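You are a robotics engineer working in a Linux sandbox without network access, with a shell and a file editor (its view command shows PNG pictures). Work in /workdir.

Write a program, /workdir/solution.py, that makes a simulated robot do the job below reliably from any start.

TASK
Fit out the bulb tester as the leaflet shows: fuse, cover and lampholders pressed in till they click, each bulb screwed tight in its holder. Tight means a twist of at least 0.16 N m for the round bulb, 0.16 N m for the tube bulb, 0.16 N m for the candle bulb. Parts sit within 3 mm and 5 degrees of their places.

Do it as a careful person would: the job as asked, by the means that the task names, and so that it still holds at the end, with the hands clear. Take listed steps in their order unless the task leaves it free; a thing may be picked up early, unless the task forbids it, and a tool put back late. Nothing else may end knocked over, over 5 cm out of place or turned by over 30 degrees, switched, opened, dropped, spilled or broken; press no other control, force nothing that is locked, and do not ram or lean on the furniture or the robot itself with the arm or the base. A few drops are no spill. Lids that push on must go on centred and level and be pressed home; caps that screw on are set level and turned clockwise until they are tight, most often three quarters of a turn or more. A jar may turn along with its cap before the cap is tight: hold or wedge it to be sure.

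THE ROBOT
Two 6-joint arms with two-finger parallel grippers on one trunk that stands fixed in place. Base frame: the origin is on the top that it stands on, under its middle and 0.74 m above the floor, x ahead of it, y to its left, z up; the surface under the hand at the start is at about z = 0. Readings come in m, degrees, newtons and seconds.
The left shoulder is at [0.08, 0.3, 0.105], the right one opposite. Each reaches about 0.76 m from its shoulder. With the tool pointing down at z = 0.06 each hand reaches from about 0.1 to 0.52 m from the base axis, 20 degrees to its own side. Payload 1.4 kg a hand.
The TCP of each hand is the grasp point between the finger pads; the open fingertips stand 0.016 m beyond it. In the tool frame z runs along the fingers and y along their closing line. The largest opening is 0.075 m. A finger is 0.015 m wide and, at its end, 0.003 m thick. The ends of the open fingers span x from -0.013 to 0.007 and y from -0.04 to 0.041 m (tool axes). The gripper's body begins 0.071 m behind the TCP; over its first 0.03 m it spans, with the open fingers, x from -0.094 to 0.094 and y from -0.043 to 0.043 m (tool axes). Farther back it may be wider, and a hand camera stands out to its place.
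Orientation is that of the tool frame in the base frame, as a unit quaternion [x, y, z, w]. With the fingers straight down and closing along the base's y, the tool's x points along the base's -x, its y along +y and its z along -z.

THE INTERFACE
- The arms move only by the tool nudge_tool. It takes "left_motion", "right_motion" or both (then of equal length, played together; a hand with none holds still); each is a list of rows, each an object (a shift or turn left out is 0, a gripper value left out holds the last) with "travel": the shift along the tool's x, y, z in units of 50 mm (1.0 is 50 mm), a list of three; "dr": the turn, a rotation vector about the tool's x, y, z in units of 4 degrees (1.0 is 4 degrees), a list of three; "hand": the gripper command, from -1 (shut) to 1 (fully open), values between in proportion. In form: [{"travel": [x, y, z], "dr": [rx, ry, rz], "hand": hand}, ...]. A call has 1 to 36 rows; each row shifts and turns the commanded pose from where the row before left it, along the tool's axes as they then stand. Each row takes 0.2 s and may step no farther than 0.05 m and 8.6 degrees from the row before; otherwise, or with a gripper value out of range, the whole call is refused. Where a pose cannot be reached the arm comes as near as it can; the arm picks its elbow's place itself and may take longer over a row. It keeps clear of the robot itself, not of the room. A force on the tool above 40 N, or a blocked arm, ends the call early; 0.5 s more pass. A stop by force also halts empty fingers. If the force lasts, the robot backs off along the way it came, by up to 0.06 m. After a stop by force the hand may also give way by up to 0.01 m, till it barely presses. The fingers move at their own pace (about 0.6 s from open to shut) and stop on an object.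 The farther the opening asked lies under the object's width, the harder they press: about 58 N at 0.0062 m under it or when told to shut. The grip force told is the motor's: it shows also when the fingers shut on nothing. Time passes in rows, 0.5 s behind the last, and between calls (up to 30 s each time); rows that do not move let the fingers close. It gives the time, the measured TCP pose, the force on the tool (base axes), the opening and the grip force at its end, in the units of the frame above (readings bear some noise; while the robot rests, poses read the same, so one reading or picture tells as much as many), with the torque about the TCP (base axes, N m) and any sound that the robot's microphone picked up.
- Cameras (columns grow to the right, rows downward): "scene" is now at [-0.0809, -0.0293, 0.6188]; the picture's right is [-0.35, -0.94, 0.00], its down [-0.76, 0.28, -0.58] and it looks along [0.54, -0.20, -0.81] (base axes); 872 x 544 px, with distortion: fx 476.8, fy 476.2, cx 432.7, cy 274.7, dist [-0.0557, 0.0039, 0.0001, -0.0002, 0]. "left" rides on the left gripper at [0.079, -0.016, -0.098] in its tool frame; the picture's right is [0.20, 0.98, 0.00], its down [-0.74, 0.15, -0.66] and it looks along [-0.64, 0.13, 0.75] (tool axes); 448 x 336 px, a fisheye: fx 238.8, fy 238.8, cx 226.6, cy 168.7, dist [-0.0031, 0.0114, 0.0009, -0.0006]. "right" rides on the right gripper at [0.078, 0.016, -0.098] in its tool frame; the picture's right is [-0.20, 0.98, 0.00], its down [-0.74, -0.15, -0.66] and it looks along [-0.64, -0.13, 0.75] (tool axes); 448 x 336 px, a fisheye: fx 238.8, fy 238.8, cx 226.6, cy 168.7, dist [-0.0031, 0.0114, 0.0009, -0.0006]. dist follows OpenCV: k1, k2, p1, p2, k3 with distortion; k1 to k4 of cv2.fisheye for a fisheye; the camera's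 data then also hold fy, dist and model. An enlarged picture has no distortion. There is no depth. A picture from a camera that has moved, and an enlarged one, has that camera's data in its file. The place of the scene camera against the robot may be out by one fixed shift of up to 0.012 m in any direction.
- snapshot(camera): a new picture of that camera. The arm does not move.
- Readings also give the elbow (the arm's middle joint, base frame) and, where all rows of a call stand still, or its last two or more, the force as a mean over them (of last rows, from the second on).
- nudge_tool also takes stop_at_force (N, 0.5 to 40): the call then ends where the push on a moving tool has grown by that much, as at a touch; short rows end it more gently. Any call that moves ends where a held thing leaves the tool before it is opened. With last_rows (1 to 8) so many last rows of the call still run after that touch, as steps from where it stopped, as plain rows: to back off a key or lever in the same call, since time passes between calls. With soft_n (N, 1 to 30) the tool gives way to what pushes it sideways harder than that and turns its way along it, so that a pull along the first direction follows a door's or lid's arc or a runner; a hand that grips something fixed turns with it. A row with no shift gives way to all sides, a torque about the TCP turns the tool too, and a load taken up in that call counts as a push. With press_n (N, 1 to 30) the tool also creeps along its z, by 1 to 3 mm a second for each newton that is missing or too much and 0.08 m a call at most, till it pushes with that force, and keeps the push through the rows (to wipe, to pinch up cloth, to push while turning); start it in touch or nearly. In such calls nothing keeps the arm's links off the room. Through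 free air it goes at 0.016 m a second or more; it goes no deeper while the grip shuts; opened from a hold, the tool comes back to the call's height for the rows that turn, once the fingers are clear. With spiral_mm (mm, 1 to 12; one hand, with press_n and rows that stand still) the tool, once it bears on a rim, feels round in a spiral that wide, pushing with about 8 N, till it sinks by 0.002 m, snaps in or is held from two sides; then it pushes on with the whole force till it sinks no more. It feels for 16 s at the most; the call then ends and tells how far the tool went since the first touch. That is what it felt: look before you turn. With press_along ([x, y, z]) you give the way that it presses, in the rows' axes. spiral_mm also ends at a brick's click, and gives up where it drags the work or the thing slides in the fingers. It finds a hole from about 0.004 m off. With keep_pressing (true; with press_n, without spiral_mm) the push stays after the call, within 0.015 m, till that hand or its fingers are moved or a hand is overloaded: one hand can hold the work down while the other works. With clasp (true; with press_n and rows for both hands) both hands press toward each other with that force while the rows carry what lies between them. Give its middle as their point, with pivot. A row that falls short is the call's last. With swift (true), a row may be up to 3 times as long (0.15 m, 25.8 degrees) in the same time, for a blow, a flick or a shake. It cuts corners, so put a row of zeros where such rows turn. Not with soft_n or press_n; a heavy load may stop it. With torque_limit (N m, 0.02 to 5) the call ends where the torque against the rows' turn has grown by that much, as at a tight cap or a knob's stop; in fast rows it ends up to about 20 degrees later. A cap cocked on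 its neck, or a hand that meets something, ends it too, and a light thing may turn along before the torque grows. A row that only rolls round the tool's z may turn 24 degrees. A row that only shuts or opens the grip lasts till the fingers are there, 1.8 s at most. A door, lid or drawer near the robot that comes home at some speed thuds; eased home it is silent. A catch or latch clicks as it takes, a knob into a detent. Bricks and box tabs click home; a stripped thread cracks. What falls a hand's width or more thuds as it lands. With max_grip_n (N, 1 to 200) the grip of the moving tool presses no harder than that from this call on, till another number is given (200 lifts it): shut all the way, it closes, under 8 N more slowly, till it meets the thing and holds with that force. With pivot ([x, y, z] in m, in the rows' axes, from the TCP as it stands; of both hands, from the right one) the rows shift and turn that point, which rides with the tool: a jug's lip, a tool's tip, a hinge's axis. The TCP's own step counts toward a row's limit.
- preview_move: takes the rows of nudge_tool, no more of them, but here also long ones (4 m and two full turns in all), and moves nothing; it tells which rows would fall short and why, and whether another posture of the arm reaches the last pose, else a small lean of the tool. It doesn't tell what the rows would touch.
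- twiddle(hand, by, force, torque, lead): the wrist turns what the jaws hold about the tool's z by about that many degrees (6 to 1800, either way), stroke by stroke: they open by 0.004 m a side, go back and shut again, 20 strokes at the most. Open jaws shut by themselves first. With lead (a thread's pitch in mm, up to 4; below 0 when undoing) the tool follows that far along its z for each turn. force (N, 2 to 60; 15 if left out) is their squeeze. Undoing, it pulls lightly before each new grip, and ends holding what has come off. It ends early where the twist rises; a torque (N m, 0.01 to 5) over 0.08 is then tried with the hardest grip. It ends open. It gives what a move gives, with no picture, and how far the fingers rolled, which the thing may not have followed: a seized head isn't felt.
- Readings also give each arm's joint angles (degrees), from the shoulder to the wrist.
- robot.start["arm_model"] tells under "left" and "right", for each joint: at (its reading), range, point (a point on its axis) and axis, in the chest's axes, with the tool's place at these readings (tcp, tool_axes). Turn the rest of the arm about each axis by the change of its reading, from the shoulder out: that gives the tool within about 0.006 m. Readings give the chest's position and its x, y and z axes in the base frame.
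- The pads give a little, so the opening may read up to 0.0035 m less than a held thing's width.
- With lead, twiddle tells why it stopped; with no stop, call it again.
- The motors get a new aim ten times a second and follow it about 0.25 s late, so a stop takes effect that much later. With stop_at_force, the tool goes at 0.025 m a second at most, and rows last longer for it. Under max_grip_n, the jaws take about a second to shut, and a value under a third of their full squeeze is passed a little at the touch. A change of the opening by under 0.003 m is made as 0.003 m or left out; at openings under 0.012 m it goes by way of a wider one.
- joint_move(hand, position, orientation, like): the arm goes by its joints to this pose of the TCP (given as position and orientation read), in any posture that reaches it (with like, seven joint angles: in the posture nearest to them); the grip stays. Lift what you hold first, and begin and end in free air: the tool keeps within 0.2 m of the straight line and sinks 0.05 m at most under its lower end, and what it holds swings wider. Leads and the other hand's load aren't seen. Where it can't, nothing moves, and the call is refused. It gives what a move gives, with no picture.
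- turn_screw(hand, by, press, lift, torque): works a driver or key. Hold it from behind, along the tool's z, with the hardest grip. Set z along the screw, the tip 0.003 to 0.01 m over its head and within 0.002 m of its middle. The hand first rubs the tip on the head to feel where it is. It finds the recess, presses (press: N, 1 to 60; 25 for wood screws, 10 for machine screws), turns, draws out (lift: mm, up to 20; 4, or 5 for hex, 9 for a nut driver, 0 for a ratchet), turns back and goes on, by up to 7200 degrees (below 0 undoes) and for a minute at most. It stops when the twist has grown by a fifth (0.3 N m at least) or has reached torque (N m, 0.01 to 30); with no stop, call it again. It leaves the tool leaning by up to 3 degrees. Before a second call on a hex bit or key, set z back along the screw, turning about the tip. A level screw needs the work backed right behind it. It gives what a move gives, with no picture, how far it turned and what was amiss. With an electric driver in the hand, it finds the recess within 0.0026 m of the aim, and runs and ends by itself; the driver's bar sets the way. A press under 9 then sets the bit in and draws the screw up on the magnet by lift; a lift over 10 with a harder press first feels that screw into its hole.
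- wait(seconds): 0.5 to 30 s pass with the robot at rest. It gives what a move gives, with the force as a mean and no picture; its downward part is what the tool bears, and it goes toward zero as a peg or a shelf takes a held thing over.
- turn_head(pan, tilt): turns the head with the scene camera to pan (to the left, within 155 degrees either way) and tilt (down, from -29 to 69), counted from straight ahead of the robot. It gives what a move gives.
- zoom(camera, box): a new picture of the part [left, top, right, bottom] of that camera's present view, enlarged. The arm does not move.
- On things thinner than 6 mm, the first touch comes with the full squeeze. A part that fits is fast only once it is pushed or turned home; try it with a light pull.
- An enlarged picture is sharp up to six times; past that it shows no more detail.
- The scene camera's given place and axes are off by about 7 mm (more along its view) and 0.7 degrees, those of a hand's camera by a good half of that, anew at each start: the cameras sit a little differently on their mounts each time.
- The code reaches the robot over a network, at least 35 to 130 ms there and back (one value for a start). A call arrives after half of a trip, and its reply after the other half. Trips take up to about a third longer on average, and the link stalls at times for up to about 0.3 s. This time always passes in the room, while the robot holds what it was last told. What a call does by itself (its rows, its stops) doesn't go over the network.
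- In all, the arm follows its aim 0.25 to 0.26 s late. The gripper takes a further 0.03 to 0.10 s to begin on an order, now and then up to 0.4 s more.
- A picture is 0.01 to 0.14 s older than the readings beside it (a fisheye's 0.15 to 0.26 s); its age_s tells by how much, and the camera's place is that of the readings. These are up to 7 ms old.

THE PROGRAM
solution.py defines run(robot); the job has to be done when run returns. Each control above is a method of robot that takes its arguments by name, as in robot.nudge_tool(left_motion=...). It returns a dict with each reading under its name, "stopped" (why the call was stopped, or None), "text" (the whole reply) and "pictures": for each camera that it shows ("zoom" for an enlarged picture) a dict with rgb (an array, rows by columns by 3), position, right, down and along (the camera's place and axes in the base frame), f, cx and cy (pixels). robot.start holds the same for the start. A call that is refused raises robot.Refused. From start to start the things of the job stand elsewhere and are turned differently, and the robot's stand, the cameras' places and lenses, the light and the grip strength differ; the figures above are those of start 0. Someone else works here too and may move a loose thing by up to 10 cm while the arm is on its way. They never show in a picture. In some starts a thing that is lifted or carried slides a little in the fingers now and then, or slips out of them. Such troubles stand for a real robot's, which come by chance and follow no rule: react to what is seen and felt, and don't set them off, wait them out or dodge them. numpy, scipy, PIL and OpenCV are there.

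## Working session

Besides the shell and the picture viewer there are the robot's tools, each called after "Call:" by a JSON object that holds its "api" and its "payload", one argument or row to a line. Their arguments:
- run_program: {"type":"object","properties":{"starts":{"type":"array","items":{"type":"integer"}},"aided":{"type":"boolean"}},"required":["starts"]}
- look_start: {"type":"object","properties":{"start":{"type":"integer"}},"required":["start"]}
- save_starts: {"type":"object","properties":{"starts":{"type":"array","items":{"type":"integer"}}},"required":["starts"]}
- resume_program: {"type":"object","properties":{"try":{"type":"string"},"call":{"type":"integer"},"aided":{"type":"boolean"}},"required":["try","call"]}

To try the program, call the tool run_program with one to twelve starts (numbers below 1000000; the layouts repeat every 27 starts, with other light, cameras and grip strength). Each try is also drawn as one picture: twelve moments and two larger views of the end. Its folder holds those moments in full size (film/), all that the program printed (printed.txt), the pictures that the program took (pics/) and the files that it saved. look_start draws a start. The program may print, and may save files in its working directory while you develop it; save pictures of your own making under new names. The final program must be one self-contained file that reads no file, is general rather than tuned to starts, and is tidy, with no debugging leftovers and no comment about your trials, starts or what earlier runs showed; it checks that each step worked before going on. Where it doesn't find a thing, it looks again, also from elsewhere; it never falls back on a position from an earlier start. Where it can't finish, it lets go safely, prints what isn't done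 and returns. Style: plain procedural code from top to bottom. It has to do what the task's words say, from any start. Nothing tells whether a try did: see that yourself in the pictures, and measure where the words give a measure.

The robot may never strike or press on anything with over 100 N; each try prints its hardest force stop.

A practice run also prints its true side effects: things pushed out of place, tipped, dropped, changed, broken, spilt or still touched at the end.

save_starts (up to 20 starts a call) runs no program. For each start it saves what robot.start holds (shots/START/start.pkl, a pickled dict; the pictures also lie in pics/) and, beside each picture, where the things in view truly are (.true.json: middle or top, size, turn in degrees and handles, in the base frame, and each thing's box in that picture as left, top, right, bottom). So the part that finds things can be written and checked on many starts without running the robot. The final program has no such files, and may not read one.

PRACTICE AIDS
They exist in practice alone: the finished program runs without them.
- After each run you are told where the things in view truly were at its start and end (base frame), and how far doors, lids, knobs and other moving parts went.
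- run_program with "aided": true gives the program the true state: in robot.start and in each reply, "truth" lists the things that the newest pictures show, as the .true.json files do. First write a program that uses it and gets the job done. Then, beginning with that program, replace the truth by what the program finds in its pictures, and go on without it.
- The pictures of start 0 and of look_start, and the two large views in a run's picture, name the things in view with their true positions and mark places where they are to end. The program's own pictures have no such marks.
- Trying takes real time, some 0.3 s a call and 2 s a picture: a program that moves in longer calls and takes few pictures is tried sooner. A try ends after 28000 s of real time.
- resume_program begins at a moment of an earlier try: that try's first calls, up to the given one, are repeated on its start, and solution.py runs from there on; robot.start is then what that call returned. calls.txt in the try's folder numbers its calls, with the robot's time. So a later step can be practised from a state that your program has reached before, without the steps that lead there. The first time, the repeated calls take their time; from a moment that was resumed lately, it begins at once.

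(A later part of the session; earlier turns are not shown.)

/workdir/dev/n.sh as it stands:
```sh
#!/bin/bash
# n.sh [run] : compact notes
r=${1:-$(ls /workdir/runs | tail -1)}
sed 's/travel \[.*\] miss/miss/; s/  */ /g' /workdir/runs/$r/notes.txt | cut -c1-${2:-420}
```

Call:
{"api": "run_program", "payload": {
  "starts": [162,163,164,165,166,167,168,169,170,171,172,173]
}}

```text
start 162: the program ran to its end; ended at 989 s after 518 calls; force stops 0; side effects: none; picture: runs/050_start162/film.png
truly, at the start (base frame, m): white lampholder middle [0.186, -0.195, 0.022], turned 150.0 degrees; round bulb middle [0.193, -0.315, 0.019], turned 84.0 degrees; black lampholder middle [0.19, 0.208, 0.022], turned -124.0 degrees; tube bulb middle [0.279, -0.678, 0.014], turned -126.0 degrees; brown lampholder middle [0.432, -0.157, 0.015], turned 127.0 degrees; candle bulb middle [0.373, -0.403, 0.019], turned -73.0 degrees; cartridge fuse middle [0.323, -0.588, 0.005], turned 110.0 degrees; fuse cover middle [0.159, -0.031, 0.014], turned -29.0 degrees; fuse cradle middle [0.32, -0.48, 0.012], turned -90.0 degrees; leaflet middle [0.622, -0.145, 0.133], turned -83.0 degrees; bulb block middle [0.23, -0.49, 0.012], turned -90.0 degrees
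truly, at the end (base frame, m): white lampholder middle [0.34, -0.075, 0.05], turned 179.0 degrees; round bulb middle [0.339, -0.075, 0.095], turned 88.0 degrees; black lampholder middle [0.34, -0.16, 0.05], turned 178.0 degrees; tube bulb middle [0.34, -0.16, 0.101], turned -47.0 degrees; brown lampholder middle [0.34, -0.24, 0.05], turned 178.0 degrees; candle bulb middle [0.34, -0.24, 0.104], turned 13.0 degrees; fuse cover middle [0.34, -0.32, 0.05], turned -90.0 degrees
The tester is fitted out.

start 163: the program ran to its end; ended at 935 s after 453 calls; force stops 0; side effects: none; picture: runs/050_start163/film.png
truly, at the start (base frame, m): white lampholder middle [0.17, 0.028, 0.022], turned -130.0 degrees; round bulb middle [0.372, -0.554, 0.019], turned -106.0 degrees; black lampholder middle [0.18, 0.107, 0.022], turned 114.0 degrees; tube bulb middle [0.536, -0.475, 0.052], turned 88.0 degrees; brown lampholder middle [0.189, -0.055, 0.015], turned -93.0 degrees; candle bulb middle [0.332, -0.419, 0.017], turned 106.0 degrees; cartridge fuse middle [0.267, -0.307, 0.005], turned 133.0 degrees; fuse cover middle [0.211, -0.222, 0.014], turned 107.0 degrees; leaflet middle [0.507, 0.065, 0.133], turned -51.0 degrees; bulb block middle [0.492, -0.428, 0.012], turned -43.0 degrees; fuse cradle middle [0.566, -0.396, 0.012], turned -45.0 degrees
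truly, at the end (base frame, m): white lampholder middle [0.293, -0.095, 0.05], turned -136.0 degrees; round bulb middle [0.293, -0.095, 0.095], turned 57.0 degrees; black lampholder middle [0.353, -0.155, 0.05], turned -47.0 degrees; tube bulb middle [0.353, -0.155, 0.101], turned -45.0 degrees; brown lampholder middle [0.41, -0.212, 0.05], turned -137.0 degrees; candle bulb middle [0.41, -0.212, 0.104], turned 59.0 degrees; fuse cover middle [0.467, -0.269, 0.05], turned -45.0 degrees
The tester is fitted out.

start 164: the program ran to its end; ended at 1068 s after 540 calls; force stops 0; side effects: none; picture: runs/050_start164/film.png
truly, at the start (base frame, m): white lampholder middle [0.296, 0.077, 0.022], turned -129.0 degrees; round bulb middle [0.164, -0.235, 0.019], turned -160.0 degrees; black lampholder middle [0.201, 0.109, 0.022], turned 10.0 degrees; tube bulb middle [0.24, -0.197, 0.014], turned -120.0 degrees; brown lampholder middle [0.108, 0.045, 0.015], turned -94.0 degrees; candle bulb middle [0.457, -0.559, 0.017], turned -74.0 degrees; cartridge fuse middle [0.342, -0.291, 0.005], turned -23.0 degrees; fuse cover middle [0.35, -0.008, 0.014], turned -5.0 degrees; fuse cradle middle [0.495, -0.325, 0.012], turned -45.0 degrees; bulb block middle [0.438, -0.396, 0.012], turned -45.0 degrees; leaflet middle [0.562, 0.085, 0.133], turned -57.0 degrees
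truly, at the end (base frame, m): white lampholder middle [0.223, -0.025, 0.05], turned -46.0 degrees; round bulb middle [0.223, -0.025, 0.095], turned 73.0 degrees; black lampholder middle [0.283, -0.085, 0.05], turned 44.0 degrees; tube bulb middle [0.282, -0.085, 0.101], turned 88.0 degrees; brown lampholder middle [0.339, -0.141, 0.05], turned -137.0 degrees; candle bulb middle [0.339, -0.141, 0.104], turned 86.0 degrees; fuse cover middle [0.396, -0.198, 0.05], turned -45.0 degrees
Setback: the white lampholder is not where it was
Setback: the brown lampholder slipped out of the fingers
The tester is fitted out.

start 165: the program ran to its end; ended at 1075 s after 551 calls; force stops 0; side effects: none; picture: runs/050_start165/film.png
truly, at the start (base frame, m): white lampholder middle [0.163, -0.132, 0.022], turned -95.0 degrees; round bulb middle [0.414, -0.422, 0.019], turned -96.0 degrees; black lampholder middle [0.217, 0.153, 0.022], turned -98.0 degrees; tube bulb middle [0.636, -0.525, 0.014], turned 6.0 degrees; brown lampholder middle [0.271, -0.216, 0.015], turned 3.0 degrees; candle bulb middle [0.349, -0.309, 0.017], turned -53.0 degrees; cartridge fuse middle [0.344, -0.186, 0.005], turned 85.0 degrees; fuse cover middle [0.122, -0.011, 0.014], turned 35.0 degrees; bulb block middle [0.509, -0.396, 0.012], turned -45.0 degrees; fuse cradle middle [0.566, -0.325, 0.012], turned -45.0 degrees; leaflet middle [0.547, -0.031, 0.133], turned -43.0 degrees
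truly, at the end (base frame, m): white lampholder middle [0.293, -0.025, 0.05], turned 134.0 degrees; round bulb middle [0.293, -0.024, 0.095], turned -32.0 degrees; black lampholder middle [0.353, -0.085, 0.05], turned -137.0 degrees; tube bulb middle [0.353, -0.085, 0.101], turned 79.0 degrees; brown lampholder middle [0.41, -0.141, 0.05], turned 43.0 degrees; candle bulb middle [0.41, -0.141, 0.105], turned 25.0 degrees; fuse cover middle [0.467, -0.198, 0.05], turned -45.0 degrees
Setback: the brown lampholder slipped out of the fingers
The tester is fitted out.

start 166: the program ran to its end; ended at 1124 s after 584 calls; force stops 0; side effects: none; picture: runs/050_start166/film.png
truly, at the start (base frame, m): white lampholder middle [0.095, -0.074, 0.022], turned -116.0 degrees; round bulb middle [0.337, -0.249, 0.019], turned 110.0 degrees; black lampholder middle [0.202, 0.071, 0.022], turned -98.0 degrees; tube bulb middle [0.612, -0.426, 0.014], turned -144.0 degrees; brown lampholder middle [0.176, -0.195, 0.015], turned -12.0 degrees; candle bulb middle [0.381, -0.359, 0.017], turned 35.0 degrees; cartridge fuse middle [0.638, -0.317, 0.005], turned 29.0 degrees; fuse cover middle [0.315, -0.166, 0.014], turned -23.0 degrees; leaflet middle [0.54, 0.203, 0.133], turned -52.0 degrees; bulb block middle [0.509, -0.396, 0.012], turned -45.0 degrees; fuse cradle middle [0.566, -0.325, 0.012], turned -45.0 degrees
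truly, at the end (base frame, m): white lampholder middle [0.293, -0.025, 0.05], turned -46.0 degrees; round bulb middle [0.293, -0.025, 0.095], turned 57.0 degrees; black lampholder middle [0.354, -0.085, 0.05], turned -137.0 degrees; tube bulb middle [0.353, -0.085, 0.101], turned 29.0 degrees; brown lampholder middle [0.41, -0.141, 0.05], turned -137.0 degrees; candle bulb middle [0.41, -0.142, 0.105], turned 29.0 degrees; cartridge fuse middle [0.467, -0.198, 0.052], turned -45.0 degrees; fuse cover middle [0.467, -0.198, 0.05], turned -45.0 degrees
Setback: the grip on the cartridge fuse missed
Setback: the cartridge fuse is not where it was
The tester is fitted out.

start 167: the program ran to its end; ended at 1071 s after 545 calls; force stops 0; side effects: none; picture: runs/050_start167/film.png
truly, at the start (base frame, m): white lampholder middle [0.122, -0.101, 0.022], turned -129.0 degrees; round bulb middle [0.401, -0.508, 0.02], turned -151.0 degrees; black lampholder middle [0.436, 0.02, 0.022], turned 36.0 degrees; tube bulb middle [0.384, -0.398, 0.014], turned -84.0 degrees; brown lampholder middle [0.472, 0.172, 0.015], turned 106.0 degrees; candle bulb middle [0.076, -0.542, 0.017], turned -172.0 degrees; cartridge fuse middle [0.218, -0.609, 0.005], turned 161.0 degrees; fuse cover middle [0.331, 0.22, 0.014], turned -143.0 degrees; fuse cradle middle [0.32, -0.48, 0.012], turned -90.0 degrees; leaflet middle [0.651, -0.276, 0.133], turned -73.0 degrees; bulb block middle [0.23, -0.49, 0.012], turned -90.0 degrees
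truly, at the end (base frame, m): white lampholder middle [0.34, -0.075, 0.05], turned 179.0 degrees; round bulb middle [0.34, -0.076, 0.095], turned 47.0 degrees; black lampholder middle [0.34, -0.16, 0.05], turned -2.0 degrees; tube bulb middle [0.34, -0.16, 0.101], turned 15.0 degrees; brown lampholder middle [0.34, -0.24, 0.05], turned 178.0 degrees; candle bulb middle [0.339, -0.24, 0.105], turned -17.0 degrees; fuse cover middle [0.34, -0.32, 0.05], turned 90.0 degrees
The tester is fitted out.

start 168: the program ran to its end; ended at 1020 s after 505 calls; force stops 0; side effects: none; picture: runs/050_start168/film.png
truly, at the start (base frame, m): white lampholder middle [0.21, -0.184, 0.022], turned 138.0 degrees; round bulb middle [0.405, -0.55, 0.019], turned -106.0 degrees; black lampholder middle [0.149, -0.084, 0.022], turned -10.0 degrees; tube bulb middle [0.686, -0.541, 0.014], turned 21.0 degrees; brown lampholder middle [0.1, 0.049, 0.015], turned 142.0 degrees; candle bulb middle [0.261, -0.311, 0.017], turned -42.0 degrees; cartridge fuse middle [0.354, -0.283, 0.005], turned -73.0 degrees; fuse cover middle [0.199, -0.016, 0.014], turned 9.0 degrees; fuse cradle middle [0.566, -0.396, 0.012], turned -45.0 degrees; bulb block middle [0.509, -0.467, 0.012], turned -45.0 degrees; leaflet middle [0.467, 0.079, 0.133], turned -41.0 degrees
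truly, at the end (base frame, m): white lampholder middle [0.293, -0.096, 0.05], turned 134.0 degrees; round bulb middle [0.293, -0.096, 0.095], turned 15.0 degrees; black lampholder middle [0.353, -0.156, 0.05], turned -47.0 degrees; tube bulb middle [0.353, -0.155, 0.101], turned 28.0 degrees; brown lampholder middle [0.41, -0.212, 0.05], turned -137.0 degrees; candle bulb middle [0.41, -0.212, 0.105], turned 30.0 degrees; fuse cover middle [0.467, -0.269, 0.05], turned -45.0 degrees
The tester is fitted out.

start 169: the program ran to its end; ended at 1159 s after 577 calls; force stops 0; side effects: none; picture: runs/050_start169/film.png
truly, at the start (base frame, m): white lampholder middle [0.256, 0.029, 0.022], turned -33.0 degrees; round bulb middle [0.717, -0.492, 0.019], turned 58.0 degrees; black lampholder middle [0.329, -0.234, 0.022], turned -149.0 degrees; tube bulb middle [0.5, -0.549, 0.014], turned -130.0 degrees; brown lampholder middle [0.099, 0.015, 0.015], turned 116.0 degrees; candle bulb middle [0.77, -0.38, 0.017], turned 35.0 degrees; cartridge fuse middle [0.636, -0.325, 0.005], turned -63.0 degrees; fuse cover middle [0.254, -0.144, 0.014], turned -135.0 degrees; leaflet middle [0.53, 0.082, 0.133], turned -59.0 degrees; bulb block middle [0.544, -0.431, 0.012], turned -45.0 degrees; fuse cradle middle [0.587, -0.352, 0.012], turned -51.0 degrees
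truly, at the end (base frame, m): white lampholder middle [0.328, -0.06, 0.051], turned -46.0 degrees; round bulb middle [0.328, -0.061, 0.096], turned -3.0 degrees; black lampholder middle [0.389, -0.12, 0.05], turned -136.0 degrees; tube bulb middle [0.388, -0.12, 0.101], turned 72.0 degrees; brown lampholder middle [0.445, -0.177, 0.05], turned -137.0 degrees; candle bulb middle [0.445, -0.177, 0.104], turned -35.0 degrees; cartridge fuse middle [0.502, -0.233, 0.052], turned -45.0 degrees; fuse cover middle [0.502, -0.233, 0.05], turned 135.0 degrees
Setback: the white lampholder is not where it was
The tester is fitted out.

start 170: the program ran to its end; ended at 991 s after 533 calls; force stops 0; side effects: none; picture: runs/050_start170/film.png
truly, at the start (base frame, m): white lampholder middle [0.339, -0.226, 0.022], turned -58.0 degrees; round bulb middle [0.225, -0.36, 0.019], turned 173.0 degrees; black lampholder middle [0.161, -0.044, 0.022], turned 178.0 degrees; tube bulb middle [0.475, -0.523, 0.014], turned -76.0 degrees; brown lampholder middle [0.233, 0.141, 0.015], turned 65.0 degrees; candle bulb middle [0.17, -0.21, 0.017], turned 154.0 degrees; cartridge fuse middle [0.348, -0.307, 0.005], turned -63.0 degrees; fuse cover middle [0.197, -0.109, 0.014], turned 59.0 degrees; bulb block middle [0.509, -0.396, 0.012], turned -45.0 degrees; fuse cradle middle [0.566, -0.325, 0.012], turned -45.0 degrees; leaflet middle [0.608, -0.019, 0.133], turned -50.0 degrees
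truly, at the end (base frame, m): white lampholder middle [0.293, -0.025, 0.05], turned -46.0 degrees; round bulb middle [0.293, -0.024, 0.095], turned 58.0 degrees; black lampholder middle [0.354, -0.085, 0.05], turned 43.0 degrees; tube bulb middle [0.353, -0.085, 0.101], turned 66.0 degrees; brown lampholder middle [0.41, -0.141, 0.05], turned -137.0 degrees; candle bulb middle [0.409, -0.141, 0.105], turned 74.0 degrees; fuse cover middle [0.467, -0.198, 0.05], turned -45.0 degrees
The tester is fitted out.

start 171: the program ran to its end; ended at 1000 s after 505 calls; force stops 0; side effects: none; picture: runs/050_start171/film.png
truly, at the start (base frame, m): white lampholder middle [0.17, -0.234, 0.022], turned -133.0 degrees; round bulb middle [0.221, -0.759, 0.019], turned -97.0 degrees; black lampholder middle [0.206, -0.102, 0.022], turned 50.0 degrees; tube bulb middle [0.162, -0.36, 0.014], turned -148.0 degrees; brown lampholder middle [0.365, 0.169, 0.015], turned -46.0 degrees; candle bulb middle [0.247, -0.22, 0.017], turned -111.0 degrees; fuse cover middle [0.486, -0.148, 0.014], turned -8.0 degrees; leaflet middle [0.528, -0.406, 0.133], turned -90.0 degrees; fuse cradle middle [0.375, -0.537, 0.012], turned -67.0 degrees; bulb block middle [0.23, -0.59, 0.012], turned -90.0 degrees
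truly, at the end (base frame, m): white lampholder middle [0.34, -0.175, 0.05], turned -91.0 degrees; round bulb middle [0.34, -0.175, 0.095], turned -62.0 degrees; black lampholder middle [0.34, -0.26, 0.05], turned -2.0 degrees; tube bulb middle [0.34, -0.26, 0.101], turned 46.0 degrees; brown lampholder middle [0.34, -0.34, 0.05], turned -92.0 degrees; candle bulb middle [0.34, -0.34, 0.104], turned -1.0 degrees; fuse cover middle [0.34, -0.42, 0.05], turned -90.0 degrees
The tester is fitted out.

start 172: the program ran to its end; ended at 973 s after 510 calls; force stops 0; side effects: none; picture: runs/050_start172/film.png
truly, at the start (base frame, m): white lampholder middle [0.216, -0.149, 0.022], turned 62.0 degrees; round bulb middle [0.36, -0.391, 0.019], turned -123.0 degrees; black lampholder middle [0.191, 0.157, 0.022], turned -41.0 degrees; tube bulb middle [0.539, -0.235, 0.014], turned 54.0 degrees; brown lampholder middle [0.239, 0.077, 0.015], turned -4.0 degrees; candle bulb middle [0.234, -0.284, 0.017], turned -103.0 degrees; cartridge fuse middle [0.386, -0.293, 0.005], turned -90.0 degrees; fuse cover middle [0.164, -0.053, 0.014], turned -20.0 degrees; fuse cradle middle [0.566, -0.396, 0.012], turned -45.0 degrees; bulb block middle [0.509, -0.467, 0.012], turned -45.0 degrees; leaflet middle [0.644, -0.015, 0.133], turned -53.0 degrees
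truly, at the end (base frame, m): white lampholder middle [0.293, -0.096, 0.05], turned 44.0 degrees; round bulb middle [0.293, -0.096, 0.095], turned 28.0 degrees; black lampholder middle [0.353, -0.156, 0.05], turned -47.0 degrees; tube bulb middle [0.353, -0.155, 0.101], turned 13.0 degrees; brown lampholder middle [0.41, -0.212, 0.05], turned -137.0 degrees; candle bulb middle [0.41, -0.211, 0.105], turned 56.0 degrees; fuse cover middle [0.467, -0.269, 0.05], turned -45.0 degrees
The tester is fitted out.

start 173: the program ran to its end; ended at 1048 s after 543 calls; force stops 0; side effects: none; picture: runs/050_start173/film.png
truly, at the start (base frame, m): white lampholder middle [0.161, 0.056, 0.022], turned -83.0 degrees; round bulb middle [0.3, -0.287, 0.019], turned -123.0 degrees; black lampholder middle [0.147, -0.105, 0.022], turned -36.0 degrees; tube bulb middle [0.232, -0.229, 0.014], turned -66.0 degrees; brown lampholder middle [0.182, 0.146, 0.015], turned -111.0 degrees; candle bulb middle [0.634, -0.306, 0.017], turned 11.0 degrees; cartridge fuse middle [0.315, -0.139, 0.005], turned -30.0 degrees; fuse cover middle [0.143, -0.2, 0.014], turned 122.0 degrees; bulb block middle [0.509, -0.396, 0.012], turned -45.0 degrees; fuse cradle middle [0.566, -0.325, 0.012], turned -45.0 degrees; leaflet middle [0.483, 0.132, 0.133], turned -61.0 degrees
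truly, at the end (base frame, m): white lampholder middle [0.293, -0.025, 0.05], turned -136.0 degrees; round bulb middle [0.293, -0.025, 0.095], turned 56.0 degrees; black lampholder middle [0.353, -0.085, 0.05], turned -46.0 degrees; tube bulb middle [0.353, -0.085, 0.101], turned 28.0 degrees; brown lampholder middle [0.41, -0.141, 0.05], turned -137.0 degrees; candle bulb middle [0.409, -0.141, 0.105], turned 58.0 degrees; fuse cover middle [0.467, -0.198, 0.05], turned -45.0 degrees
The tester is fitted out.
```

View /workdir/runs/050_start165/film.png

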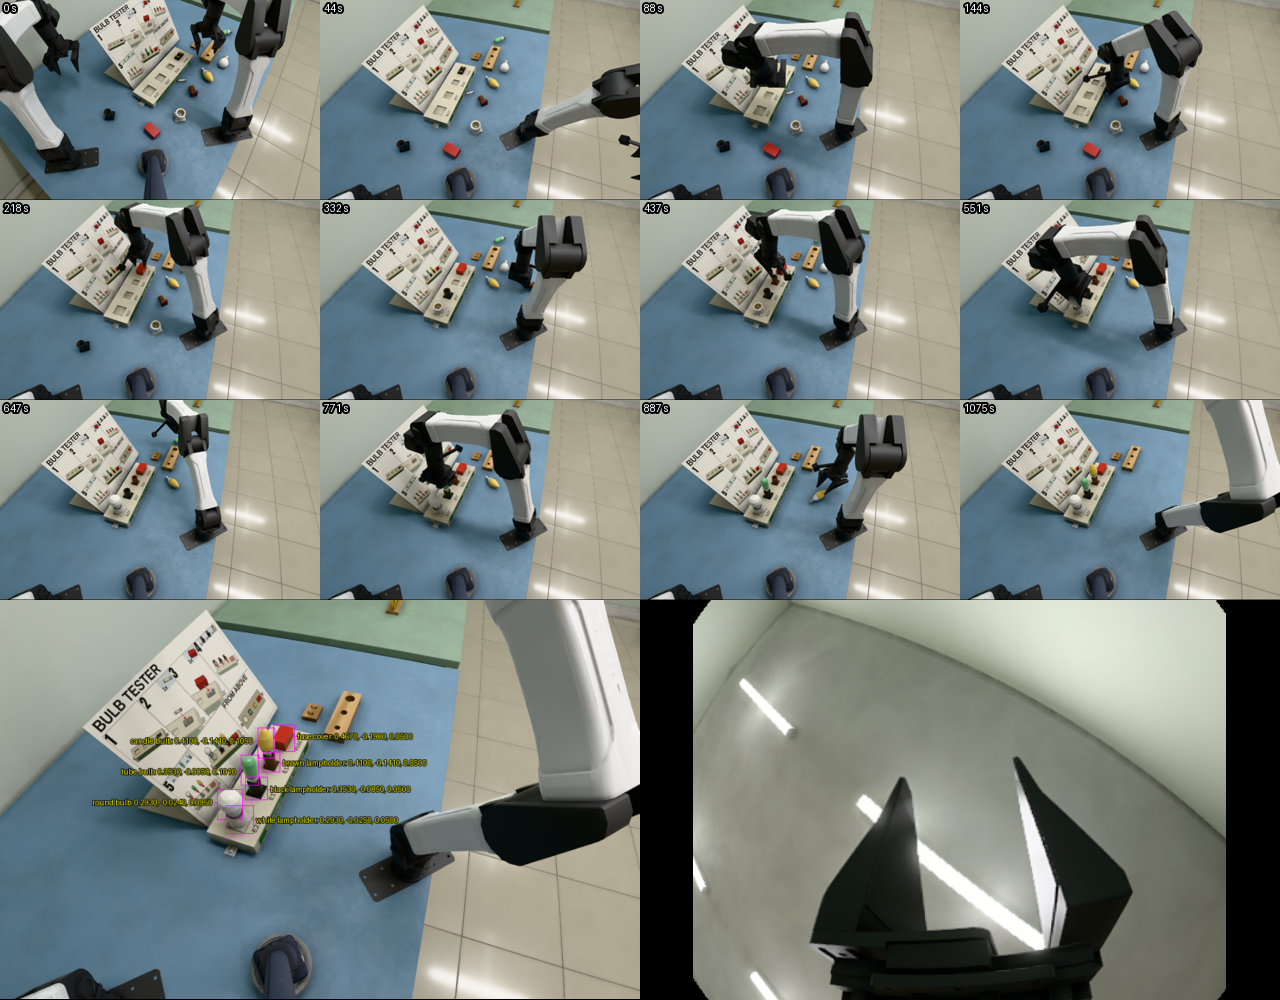

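```bash
cd /workdir; ls runs/050_start165 | head; grep -n -i 'left the\|leaves\|slip' runs/050_start16[45]/calls.txt | cut -c1-300 | head; sed -n 1,5p runs/050_start165/calls.txt | cut -c1-250; grep -l "slipped" runs/*/printed.txt | while read f; do echo $f $(grep slipped $f | tr '\n' ';'); done | head -40
```

```text
calls.txt
film
film.png
pics
printed.txt
solution.py
1 1.9 s turn_head
2 2.0 s snapshot
3 9.3 s zoom
4 17.8 s nudge_tool
5 23.9 s nudge_tool
runs/028_start1/printed.txt Setback: the brown lampholder slipped out of the fingers;
runs/029_start13/printed.txt Setback: the white lampholder slipped out of the fingers;
runs/030_start2/printed.txt Setback: the brown lampholder slipped out of the fingers;
runs/030_start25/printed.txt Setback: the round bulb slipped out of the fingers;
runs/033_start67/printed.txt Setback: the tube bulb slipped out of the fingers;
runs/034_start100/printed.txt Setback: the cartridge fuse slipped out of the fingers;Setback: the fuse cover slipped out of the fingers;Setback: the white lampholder slipped out of the fingers;Setback: the black lampholder slipped out of the fingers;
runs/034_start103/printed.txt Setback: the cartridge fuse slipped out of the fingers;Setback: the black lampholder slipped out of the fingers;Setback: the brown lampholder slipped out of the fingers;Setback: the tube bulb slipped out of the fingers;Setback: the candle bulb slipped out of the fingers;
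runs/034_start107/printed.txt Setback: the cartridge fuse slipped out of the fingers;Setback: the fuse cover slipped out of the fingers;Setback: the white lampholder slipped out of the fingers;Setback: the black lampholder slipped out of the fingers;Setback: the brown lampholder slipped out of the fingers;Setback: the round bulb slipped out of the fingers;Setback: the tube bulb slipped out of the fingers;Setback: the candle bulb slipped out of the fingers;
runs/034_start81/printed.txt Setback: the cartridge fuse slipped out of the fingers;Setback: the fuse cover slipped out of the fingers;Setback: the white lampholder slipped out of the fingers;Setback: the white lampholder slipped out of the fingers;Setback: the black lampholder slipped out of the fingers;Setback: the brown lampholder slipped out of the fingers;Setback: the round bulb slipped out of the fingers;Setback: the tube bulb slipped out of the fingers;Setback: the tube bulb slipped out of the fingers;Setback: the candle bulb slipped out of the fingers;
runs/034_start82/printed.txt Setback: the cartridge fuse slipped out of the fingers;Setback: the white lampholder slipped out of the fingers;Setback: the black lampholder slipped out of the fingers;Setback: the brown lampholder slipped out of the fingers;Setback: the round bulb slipped out of the fingers;Setback: the tube bulb slipped out of the fingers;
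runs/034_start84/printed.txt Setback: the cartridge fuse slipped out of the fingers;Setback: the fuse cover slipped out of the fingers;Setback: the white lampholder slipped out of the fingers;Setback: the brown lampholder slipped out of the fingers;Setback: the round bulb slipped out of the fingers;Setback: the tube bulb slipped out of the fingers;Setback: the candle bulb slipped out of the fingers;
runs/034_start85/printed.txt Setback: the cartridge fuse slipped out of the fingers;Setback: the fuse cover slipped out of the fingers;Setback: the white lampholder slipped out of the fingers;Setback: the white lampholder slipped out of the fingers;Setback: the brown lampholder slipped out of the fingers;Setback: the round bulb slipped out of the fingers;Setback: the tube bulb slipped out of the fingers;Setback: the candle bulb slipped out of the fingers;
runs/034_start88/printed.txt Setback: the cartridge fuse slipped out of the fingers;Setback: the fuse cover slipped out of the fingers;Setback: the brown lampholder slipped out of the fingers;Setback: the brown lampholder slipped out of the fingers;
runs/034_start90/printed.txt Setback: the cartridge fuse slipped out of the fingers;Setback: the white lampholder slipped out of the fingers;Setback: the brown lampholder slipped out of the fingers;Setback: the round bulb slipped out of the fingers;Setback: the tube bulb slipped out of the fingers;Setback: the candle bulb slipped out of the fingers;
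runs/034_start93/printed.txt Setback: the cartridge fuse slipped out of the fingers;
runs/034_start95/printed.txt Setback: the cartridge fuse slipped out of the fingers;Setback: the fuse cover slipped out of the fingers;Setback: the white lampholder slipped out of the fingers;Setback: the brown lampholder slipped out of the fingers;Setback: the tube bulb slipped out of the fingers;Setback: the candle bulb slipped out of the fingers;
runs/034_start96/printed.txt Setback: the fuse cover slipped out of the fingers;Setback: the white lampholder slipped out of the fingers;Setback: the black lampholder slipped out of the fingers;Setback: the brown lampholder slipped out of the fingers;
runs/036_start136/printed.txt Setback: the brown lampholder slipped out of the fingers;
runs/037_start136/printed.txt Setback: the brown lampholder slipped out of the fingers;
runs/044_start100/printed.txt Setback: the cartridge fuse slipped out of the fingers;Setback: the fuse cover slipped out of the fingers;Setback: the white lampholder slipped out of the fingers;Setback: the black lampholder slipped out of the fingers;Setback: the brown lampholder slipped out of the fingers;Setback: the round bulb slipped out of the fingers;Setback: the tube bulb slipped out of the fingers;Setback: the candle bulb slipped out of the fingers;
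runs/044_start147/printed.txt Setback: the cartridge fuse slipped out of the fingers;Setback: the white lampholder slipped out of the fingers;Setback: the brown lampholder slipped out of the fingers;Setback: the round bulb slipped out of the fingers;Setback: the round bulb slipped out of the fingers;Setback: the tube bulb slipped out of the fingers;Setback: the candle bulb slipped out of the fingers;
runs/044_start160/printed.txt Setback: the cartridge fuse slipped out of the fingers;Setback: the fuse cover slipped out of the fingers;
runs/044_start161/printed.txt Setback: the fuse cover slipped out of the fingers;Setback: the white lampholder slipped out of the fingers;Setback: the brown lampholder slipped out of the fingers;Setback: the round bulb slipped out of the fingers;Setback: the tube bulb slipped out of the fingers;Setback: the tube bulb slipped out of the fingers;Setback: the candle bulb slipped out of the fingers;
runs/044_start88/printed.txt Setback: the cartridge fuse slipped out of the fingers;Setback: the fuse cover slipped out of the fingers;
runs/044_start93/printed.txt Setback: the cartridge fuse slipped out of the fingers;Setback: the white lampholder slipped out of the fingers;Setback: the black lampholder slipped out of the fingers;Setback: the brown lampholder slipped out of the fingers;Setback: the round bulb slipped out of the fingers;Setback: the tube bulb slipped out of the fingers;Setback: the candle bulb slipped out of the fingers;
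runs/044_start96/printed.txt Setback: the cartridge fuse slipped out of the fingers;Setback: the fuse cover slipped out of the fingers;Setback: the brown lampholder slipped out of the fingers;Setback: the round bulb slipped out of the fingers;Setback: the tube bulb slipped out of the fingers;Setback: the candle bulb slipped out of the fingers;
runs/049_start159/printed.txt Setback: the fuse cover slipped out of the fingers;
runs/049_start300/printed.txt Setback: the fuse cover slipped out of the fingers;
runs/049_start306/printed.txt Setback: the fuse cover slipped out of the fingers;
runs/049_start323/printed.txt Setback: the fuse cover slipped out of the fingers;
runs/049_start326/printed.txt Setback: the fuse cover slipped out of the fingers;Setback: the fuse cover slipped out of the fingers;
runs/049_start328/printed.txt Setback: the fuse cover slipped out of the fingers;
runs/049_start334/printed.txt Setback: the fuse cover slipped out of the fingers;
runs/049_start355/printed.txt Setback: the fuse cover slipped out of the fingers;
runs/049_start362/printed.txt Setback: the fuse cover slipped out of the fingers;
runs/049_start364/printed.txt Setback: the fuse cover slipped out of the fingers;
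runs/050_start164/printed.txt Setback: the brown lampholder slipped out of the fingers;
runs/050_start165/printed.txt Setback: the brown lampholder slipped out of the fingers;
```

```bash
cd /workdir/dev; cat full.py; cat r.sh; for r in 028_start1 030_start2 037_start136; do echo == $r; grep -n -B8 -A3 "slipped" ../runs/$r/notes.txt | cut -c1-200 | head -14; done
```

```text
import sys; sys.path.insert(0,'/workdir/dev')
from run import wrap
import sol
run=wrap(sol.run)
#!/bin/bash
# r.sh run from to
/workdir/dev/n.sh $1 ${4:-190} | awk -F'[[ ]' -v a=$2 -v b=$3 '$2>=a && $2<=b' | grep -v "\] miss\|\] path"
== 028_start1
257-[216 372s r468] travel [ 43.44 -33.53 154.78  20.7  -31.   -32.17] miss [-0.44 -0.3  -1.25] [0.21 0.16 0.22]
258-[219 374s r472] inspect brown lampholder 0.612 0.973 219
259-[219 374s r472] hand sees brown lampholder [-0.77 -1.27 -0.04] [-0.11  0.2   0.04]
260-[220 377s r473] travel [ 46.15 -29.93 156.04  14.3  -29.53 -29.87] miss [-1.25 -1.92 -2.34] [-0.23  0.55  0.02]
261-[221 378s r474] travel [ 45.66 -29.86 156.51  14.29 -30.33 -29.92] miss [ 0.52 -0.23  0.06] [-0.29 -0.22 -0.03]
262-[222 380s r475] travel [ 49.5  -22.92 157.44   5.07 -27.96 -26.83] miss [ 0.54 -0.48 -0.21] [-0.09 -0.25 -0.28]
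263-[223 382s r477]   jaws 25.8 43 None
264-[224 384s r478]   nudge {} F [-1.4  0.3 -1.1] M [0.01 0.   0.03] open 0 43.9 ['stopped in row 6 (right hand): the held thing left the tool; the commanded pose is now the measured one']
265:[224 384s r478] SETBACK fit_part the brown lampholder slipped out of the fingers
266-[227 388s r481] travel [ 41.97 -36.41 149.69  29.26 -32.4  -33.01] miss [0.11 0.5  1.3 ] [-0.17 -0.11  0.15]
267-[227 388s r481] SAVED 227
268-[227 388s r481] path [37. 37. 37. 34. 50. 50. 50. 50. 50. 50. 50. 50. 50.] 28.7
== 030_start2
227-[194 320s r538] travel [ 84.01   7.94 117.65  36.05  -1.53  -1.54] miss [ 0.97 -0.67  1.02] [-0.   -0.11  0.08]
228-[195 322s r539] travel [ 83.93   7.98 117.68  35.98  -1.4   -1.64] miss [ 0.08 -0.66  1.3 ] [0.01 0.04 0.1 ]
229-[196 323s r540] travel [ 83.9    9.2  118.1   34.43  -1.5   -1.74] miss [ 0.04  0.47 -1.55] [ 0.1  -0.04  0.01]
230-[197 325s r541]   jaws 25.8 41.6 None
231-[198 327s r542] travel [ 83.85   7.95 115.15  39.44  -1.53  -1.96] miss [0.22 2.79 5.84] [ 0.9  -0.09 -0.16]
232-[199 327s r543] held 0.96 119 [-0.32 -0.25 -0.27] [0.02 0.29 0.64]
233-[199 327s r543] path [18. 40. 50. 47. 50. 50. 40. 50. 50. 50. 50. 50. 34.] 18.3
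234-[200 329s r545]   nudge {} F [ 0.8 -0.2 -0.5] M [0.03 0.03 0.01] open 0 28.4 ['stopped in row 4 (right hand): the held thing left the tool; the commanded pose is now the measured one']
235:[200 329s r545] SETBACK fit_part the brown lampholder slipped out of the fingers
236-[202 332s r547] SAVED 202
237-[202 332s r547] path [50. 50. 50. 50. 50. 50. 50. 50. 50. 50. 50. 50. 50.] 33.7
238-[204 342s r552] travel [-140.04   19.81   90.12   59.9    -0.21   -0.09] miss [-0.26  0.18 -0.62] [ 0.26 -0.01 -0.08]
== 037_start136
235-[197 340s r396] travel [ 61.44  -2.87 132.2   34.61  -8.58 -24.41] miss [1.38 1.47 0.58] [ 0.09 -0.17 -0.12]
236-[198 341s r397] travel [ 61.37  -2.61 132.2   34.55  -8.66 -24.41] miss [1.37 1.67 1.64] [ 0.23 -0.34 -0.06]
237-[199 343s r398] travel [ 61.52  -2.32 131.6   34.62  -8.15 -24.07] miss [-0.45 -0.53  0.25] [0.25 0.11 0.25]
238-[200 344s r399]   jaws 25.8 42.8 None
239-[201 346s r400] travel [ 61.44  -4.7  128.22  40.48  -8.23 -24.23] miss [0.46 0.85 2.56] [0.3  0.04 0.16]
240-[202 346s r401] held 0.966 115 [-1.53 -0.29 -0.43] [ 0.18 -0.19  0.66]
241-[202 346s r401] path [24. 46. 50. 50. 50. 50. 50. 50. 44. 48. 50. 50. 33.] 22.3
242-[203 348s r404]   nudge {} F [-2.   0.   0.2] M [ 0.01 -0.01 -0.02] open 0 31.7 ['stopped in row 7 (right hand): the held thing left the tool; the commanded pose is now the measured one']
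243:[203 348s r404] SETBACK fit_part the brown lampholder slipped out of the fingers
244-[205 351s r405] SAVED 205
245-[205 351s r405] path [50. 50. 50. 50. 50. 50. 50. 50. 50. 50. 50. 50. 50.] 50
246-[207 360s r410] travel [-139.81   19.59   90.43   59.93   -0.16    0.08] miss [-2.27  0.31 -0.59] [ 0.16  0.07 -0.13]
```

```bash
cd /workdir; cat src/f_grips.py
```

```text
# ---------------------------------------------------------------- the parts, their places and their grips

def grip_at(point, tilt, inset, turn=0):
    """The tool's pose in a part's frame that has the point between the pads, inset mm from their ends."""
    on_pad = mm([min(6 - inset, -2.5), 0, 16 - inset])
    return shift(mm(point)) @ spin(Z, rad(turn)) @ spin(Y, rad(180 + tilt)) @ shift(-on_pad)


def part(name, place, twins, grips, **facts):
    """twins: the turns that leave the part as it is; grips: (tool pose, width, cost of using it at the place)."""
    pad = mm([[x, side, z] for z in range(-28, 17, 4) for x in np.linspace(0.82 * z - 20, 6, 8) for side in (1, -1)])
    grips = [(G, width / 1000, cost) for G, width, cost in grips
             if distance(MODELS[name], carry(G, pad * [1.15, width / 2, 1.1])).min() > -0.0003]
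    poses, widths, costs = map(np.array, zip(*grips))
    return SimpleNamespace(name=name, place=place, twins=twins, grips=poses, widths=widths, costs=costs, **facts)


def turns(count):
    return spin(Z, np.linspace(0, 2 * np.pi, count, endpoint=False))


def both_ways(*tilts):
    return sorted({sign * tilt for tilt in tilts for sign in (1, -1)})


def fuse_part():
    grips = [(grip_at([0, 0, 0], 90 + tilt, 4 - abs(tilt) / 10), 10.1, abs(tilt) / 5) for tilt in both_ways(0, 6)]
    return part("cartridge fuse", shift(mm([120, 0, 45.7])) @ spin(Y, rad(90)),
                np.concatenate([turns(24), spin(X, np.pi) @ turns(24)]), grips, steady=1, entry=0.007,
                seat=0, squeeze=45, mate="tester")


def cover_part():
    grips = [(grip_at([x, 0, 18], tilt, 11, turn), width, abs(tilt) / 30 + abs(x) / 5 + turn / 200)
             for tilt in both_ways(0, 15, 30, 40, 50, 90)
             for x, turn, width in ((0, 0, 34), (18, 0, 34), (-18, 0, 34), (0, 90, 58))]
    grips += [(grip_at([0, 0, 14], tilt, -3, 90), 58, NEVER) for tilt in both_ways(43, 47, 133, 137, 170)]
    return part("fuse cover", shift(mm([120, 0, 30])), turns(2), grips, steady=3, entry=0.021, seat=0, squeeze=45,
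                mate="tester")


def holder_part(name, x):
    width, side = 2000 * MODELS[name]["profile"][0, 1], 2000 * MODELS[name]["boxes"][0][1, X]
    grips = [(grip_at([0, 0, height], tilt, inset, turn), width, abs(tilt) / 60 + 2 / inset)
             for tilt in both_ways(0, 15, 30, 40, 46, 52, 58, 65, 75, 90, 115, 135, 160)
             for turn in range(0, 90, 15) for height, inset in ((30, 12), (34, 8))]
    grips += [(grip_at([0, 0, 6], tilt, 11), side, NEVER) for tilt in both_ways(125, 140)]
    return part(name, shift(mm([x, 0, 22])), turns(4), grips, steady=2, entry=0.008, seat=0.006, squeeze=45,
                mate="tester")


def bulb_part(name, holder, waist, seat):
    """A grip in which the glass hides the screw base from the hand camera is of no use at the holder."""
    width = 2000 * MODELS[name]["profile"][:, 1].max()
    grips = [(grip_at([0, 0, waist], tilt, inset), width, abs(tilt) / 100 + 4 / inset + NEVER * (0 < tilt < 80))
             for tilt in both_ways(0, 20, 35, 50, 60, 70, 80, 90, 105, 120, 135, 160) for inset in (8, 11)]
    return part(name, holder.place @ shift(mm([0, 0, 27])), turns(24), grips, steady=1, entry=0.017, seat=seat / 1000,
                squeeze=32, mate=holder.name, waist=waist)


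NEVER = 99.0
TIGHT = 0.16
HOLDERS = [holder_part("white lampholder", -125), holder_part("black lampholder", -40),
           holder_part("brown lampholder", 40)]
BULBS = [bulb_part("round bulb", HOLDERS[0], 56, 10), bulb_part("tube bulb", HOLDERS[1], 62, 8),
         bulb_part("candle bulb", HOLDERS[2], 58, 7)]
PARTS = [fuse_part(), cover_part()] + HOLDERS + BULBS
BACK = shift([0, 0, -0.04])
PADS = mm([-3, 0, 8])
SURE_REACH = 0.66


def access_cost(w, part, tools, opening, touching=NEVER):
    """How tight it is for the open hand to come to each pose and leave it upward. Poses tried before cost more."""
    stations = np.stack([tools, tools @ shift(BACK[:3, 3] / 2), tools @ BACK, shift(0.025 * UP) @ tools], -3)
    q = posture_for(stations, w.arm.foot)
    joints, balls = joint_room(w.arm, q).min(-1), hand_balls(opening)
    ok = joints > 0
    ok[ok] = (carry(tools[ok], balls[:, :3])[..., Z] - balls[:, 3]).min(1) > -0.006
    costs = np.full(ok.shape, NEVER)
    if ok.any():
        body, fingers = clearance(w, q[ok].reshape(-1, 6), opening, skip=[part.name]).reshape(-1, 4, 2).min(1).T
        costs[ok] = np.minimum(2 * np.exp(-body / 0.008) + 2 * np.exp(-fingers / 0.002) + np.exp(-joints[ok] / rad(5))
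                               + 2 * np.abs(tools[ok][:, Z, Y]) + 0.1 * norm(q[ok][:, 0, 4:], axis=1), NEVER)
        costs[ok] += touching * ((body < 0.001) | (fingers < 0))
        for T in w.tried:
            costs[ok] += 1.5 * np.exp(-norm(gap(T, tools[ok]) / spread(25, 25, 25, 25), axis=1) ** 2)
    return costs


def grip_options(w, part, poses, grips, openings):
    """For each pose of the part and each grip: the cost of taking or leaving it so, and the tool's pose."""
    tools = poses[:, None, None] @ part.twins @ grips[:, None]
    costs = np.zeros(tools.shape[:3])
    for opening in set(openings):
        costs[:, openings == opening] = access_cost(w, part, tools[:, openings == opening], opening)
    best = costs.argmin(2)
    return costs.min(2), tools[(*np.indices(best.shape), best)]


def pinch(model, grips):
    """Centres each grip on what lies between its pads. Gives the grips, their widths and how unsure they are."""
    x, y, z = np.moveaxis(carry(inv(grips).astype(np.float32), model["cloud"]), -1, 0)
    inset, sides = np.minimum(np.minimum(0.006 - x, 0.016 - z), (x + 0.02 - 0.82 * z) / 1.3), np.array([y, -y])
    outer, inner, deep = (np.where(inset > depth, sides, -0.05 - 9 * depth).max(2) for depth in (-0.002, 0.004, 0.007))
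    touched = (inset > -0.002) & (sides > outer[..., None] - 0.0004)
    touch = np.stack([(x * touched).sum(2), (z * touched).sum(2)], -1) / (touched.sum(2)[..., None] + 1e-6)
    widths = np.maximum(outer.sum(0), 0.005)
    slope, shallow = (outer - inner).max(0) / 0.006, np.minimum((outer - deep).max(0) / 0.003, 1)
    skew = norm(touch[0] - touch[1], axis=1) / widths
    lever = norm(carry(inv(grips), model["middle"][None])[:, 0, ::2] - touch[0], axis=1)
    unsure = 10 * slope + shallow + 8 * skew + 30 * lever + NEVER * ((widths > 0.064) | (z.min(1) < -0.05))
    return grips @ shift(np.outer(outer[0] - outer[1], [0, 0.5, 0])), widths, unsure


def awkward_grip(w, part):
    """Searches for any grip that can take a part which lies far off or close to something: (grip, width, opening)."""
    model, T, count = MODELS[part.name], w.things[part.name], 20000
    core = carry(T, model["middle"] + rng.choice(model["skin"] - model["middle"], count) * [0.3, 0.3, 0.8])
    tools = (shift(core) @ spin(Z, rng.uniform(-np.pi, np.pi, count)) @ spin(Y, np.pi - rng.uniform(0, 1.2, count))
             @ spin(Z, rng.uniform(-np.pi, np.pi, count)) @ shift(mm([1, 0, -11])))
    tools = tools[joint_room(w.arm, posture_for(tools, w.arm.foot)) > rad(1)][:1000]
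    if not len(tools):
        return None
    spare = np.full(len(tools), 0.008)
    for size in np.geomspace(1, 0.15, 12):
        grips, widths, costs = pinch(model, inv(T) @ tools)
        tools, openings = T @ grips, np.round((widths + spare) / 0.002) * 0.002
        costs += 8 * np.exp((widths - openings) / 0.003)
        for opening in set(openings):
            costs[openings == opening] += access_cost(w, part, tools[openings == opening], opening, 2)
        order = np.argsort(costs)[:25]
        parents, steps = rng.choice(order, 200), rng.normal(size=(200, 6)) * spread(2, 2, 7, 7) * size
        tools = np.concatenate([tools[order], nudged(tools[parents], steps, mm([0, 0, 11]))])
        spare = np.clip(np.r_[spare[order], rng.normal(spare[parents], 0.0015)], 0.004, 0.012)
    best = order[0]
    note("awkward", part.name, costs[best], pinch(model, grips[[best]])[2], widths[best] * 1000, "at", carry(grips[best], mm([0, 0, 11])) * 1000, "y up", tools[0][2, 1])  #D
    return grips[best], widths[best], openings[best]


def goal_pose(w, part):
    return w.things["tester"] @ part.place


def free_rests(w, part, T, count):
    """Poses in which the part could be set down on a clear patch of the bench: steady ones, or tilted as in T."""
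    model = MODELS[part.name]
    places = w.bench[norm(w.bench - FEET["right"][:3, 3], axis=1) < 0.55]
    places = places[room_at(w, places + 0.02 * UP, model["reach"], [part.name]) > 0.02]
    as_it_is = shift(-np.r_[carry(T, model["middle"])[:2], carry(T, model["skin"])[:, Z].min() - 0.001]) @ T
    rests = rng.choice(2 * model["rests"][:part.steady] + [as_it_is], count)
    return shift(rng.choice(places, count)) @ spin(Z, rng.uniform(0, 2 * np.pi, count)) @ rests


def plan_move(w, part):
    """Chooses a grip and where to take the part with it: to its place, or else to where it can be gripped anew."""
    poses = np.array([w.things[part.name], goal_pose(w, part)])
    grips, widths, openings = part.grips, part.widths, part.widths + 0.012
    if grip_options(w, part, poses[:1], grips, openings)[0].min() > 3.5:
        extra = awkward_grip(w, part)
        if extra:
            grips, widths, openings = (np.array([*old, new]) for old, new in zip((grips, widths, openings), extra))
    costs, tools = grip_options(w, part, poses, grips, openings)
    costs[1] += np.r_[part.costs, NEVER][:len(grips)]
    for good_enough in (4, 7, 9, 12, NEVER):
        onward = np.r_[NEVER, 0, np.full(len(poses) - 2, NEVER)]
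        for _ in range(4):
            onward[2:] = 1.5 + (costs[2:] + (costs + onward[:, None]).min(0)).min(1)
        onward[2:][[not at_rest(part.name, T) for T in poses[2:]]] = 4
        total = costs[0] + costs + onward[:, None]
        stop, grip = np.unravel_index(total.argmin(), total.shape)
        if total.min() < good_enough:
            note("plan", part.name, "stop", stop, "cost", total.min(), costs[0, grip], costs[stop, grip], "tilts", np.degrees(np.arccos(-tools[[0, stop], grip, 2, 2])), np.sign(tools[[0, stop], grip, 2, 0]))  #D
            return SimpleNamespace(take=tools[0, grip], width=widths[grip], opening=openings[grip],
                                   rest=None if stop == 1 else poses[stop])
        if costs[0].min() >= NEVER:
            break
        more = free_rests(w, part, poses[0], 30)
        more_costs, more_tools = grip_options(w, part, more, grips, openings)
        poses, costs, tools = map(np.concatenate, ((poses, more), (costs, more_costs), (tools, more_tools)))
    return None


def plan_rake(w, part):
    """A stroke that lays the shut fingers over a far part, as far beyond it as they reach, and draws them in."""
    skin, count = carry(w.things[part.name], MODELS[part.name]["skin"]), 3000
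    top = np.r_[skin.mean(0)[:2], skin[:, Z].max() + 0.007]
    facing = shift(top) @ spin(Z, np.arctan2(*(top - w.arm.foot[:3, 3])[[Y, X]]))
    overhangs, rolls = rng.uniform(0.01, 0.035, count), rng.choice([1, -1], count) * rng.uniform(70, 95, count)
    tools = (spin(Y, np.pi - rad(rng.uniform(40, 70, count))) @ spin(Z, rad(rolls))
             @ shift(np.outer(overhangs, UP) + mm([3, 0, -16])))
    steps = mm([[-5, 0, 30], [0, 0, 0], [0, 0, -8], [0, 0, 0], [-15, 0, 30]]) + np.zeros((count, 1, 1))
    steps[:, 3:, X] -= 1.2 * overhangs[:, None]
    strokes = posture_for(facing @ shift(steps) @ tools[:, None], w.arm.foot)
    ok = joint_room(w.arm, strokes).min(1) > rad(1)
    if not ok.any():
        return None
    rooms = clearance(w, strokes[ok][:, [0, 1, 3, 4]].reshape(-1, 6), 0, skip=[part.name])
    body, fingers = rooms.reshape(-1, 4, 2).min(1).T
    merits = (2 * overhangs[ok] + np.minimum(body, 0.015)) * (body > 0.005) * (fingers > 0)
    note("rake", overhangs[ok][merits.argmax()] * 1000, body[merits.argmax()] * 1000, fingers[merits.argmax()] * 1000, np.degrees(strokes[ok][merits.argmax(), 1]))  #D
    return strokes[ok][merits.argmax()] if merits.max() > 0 else None
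```

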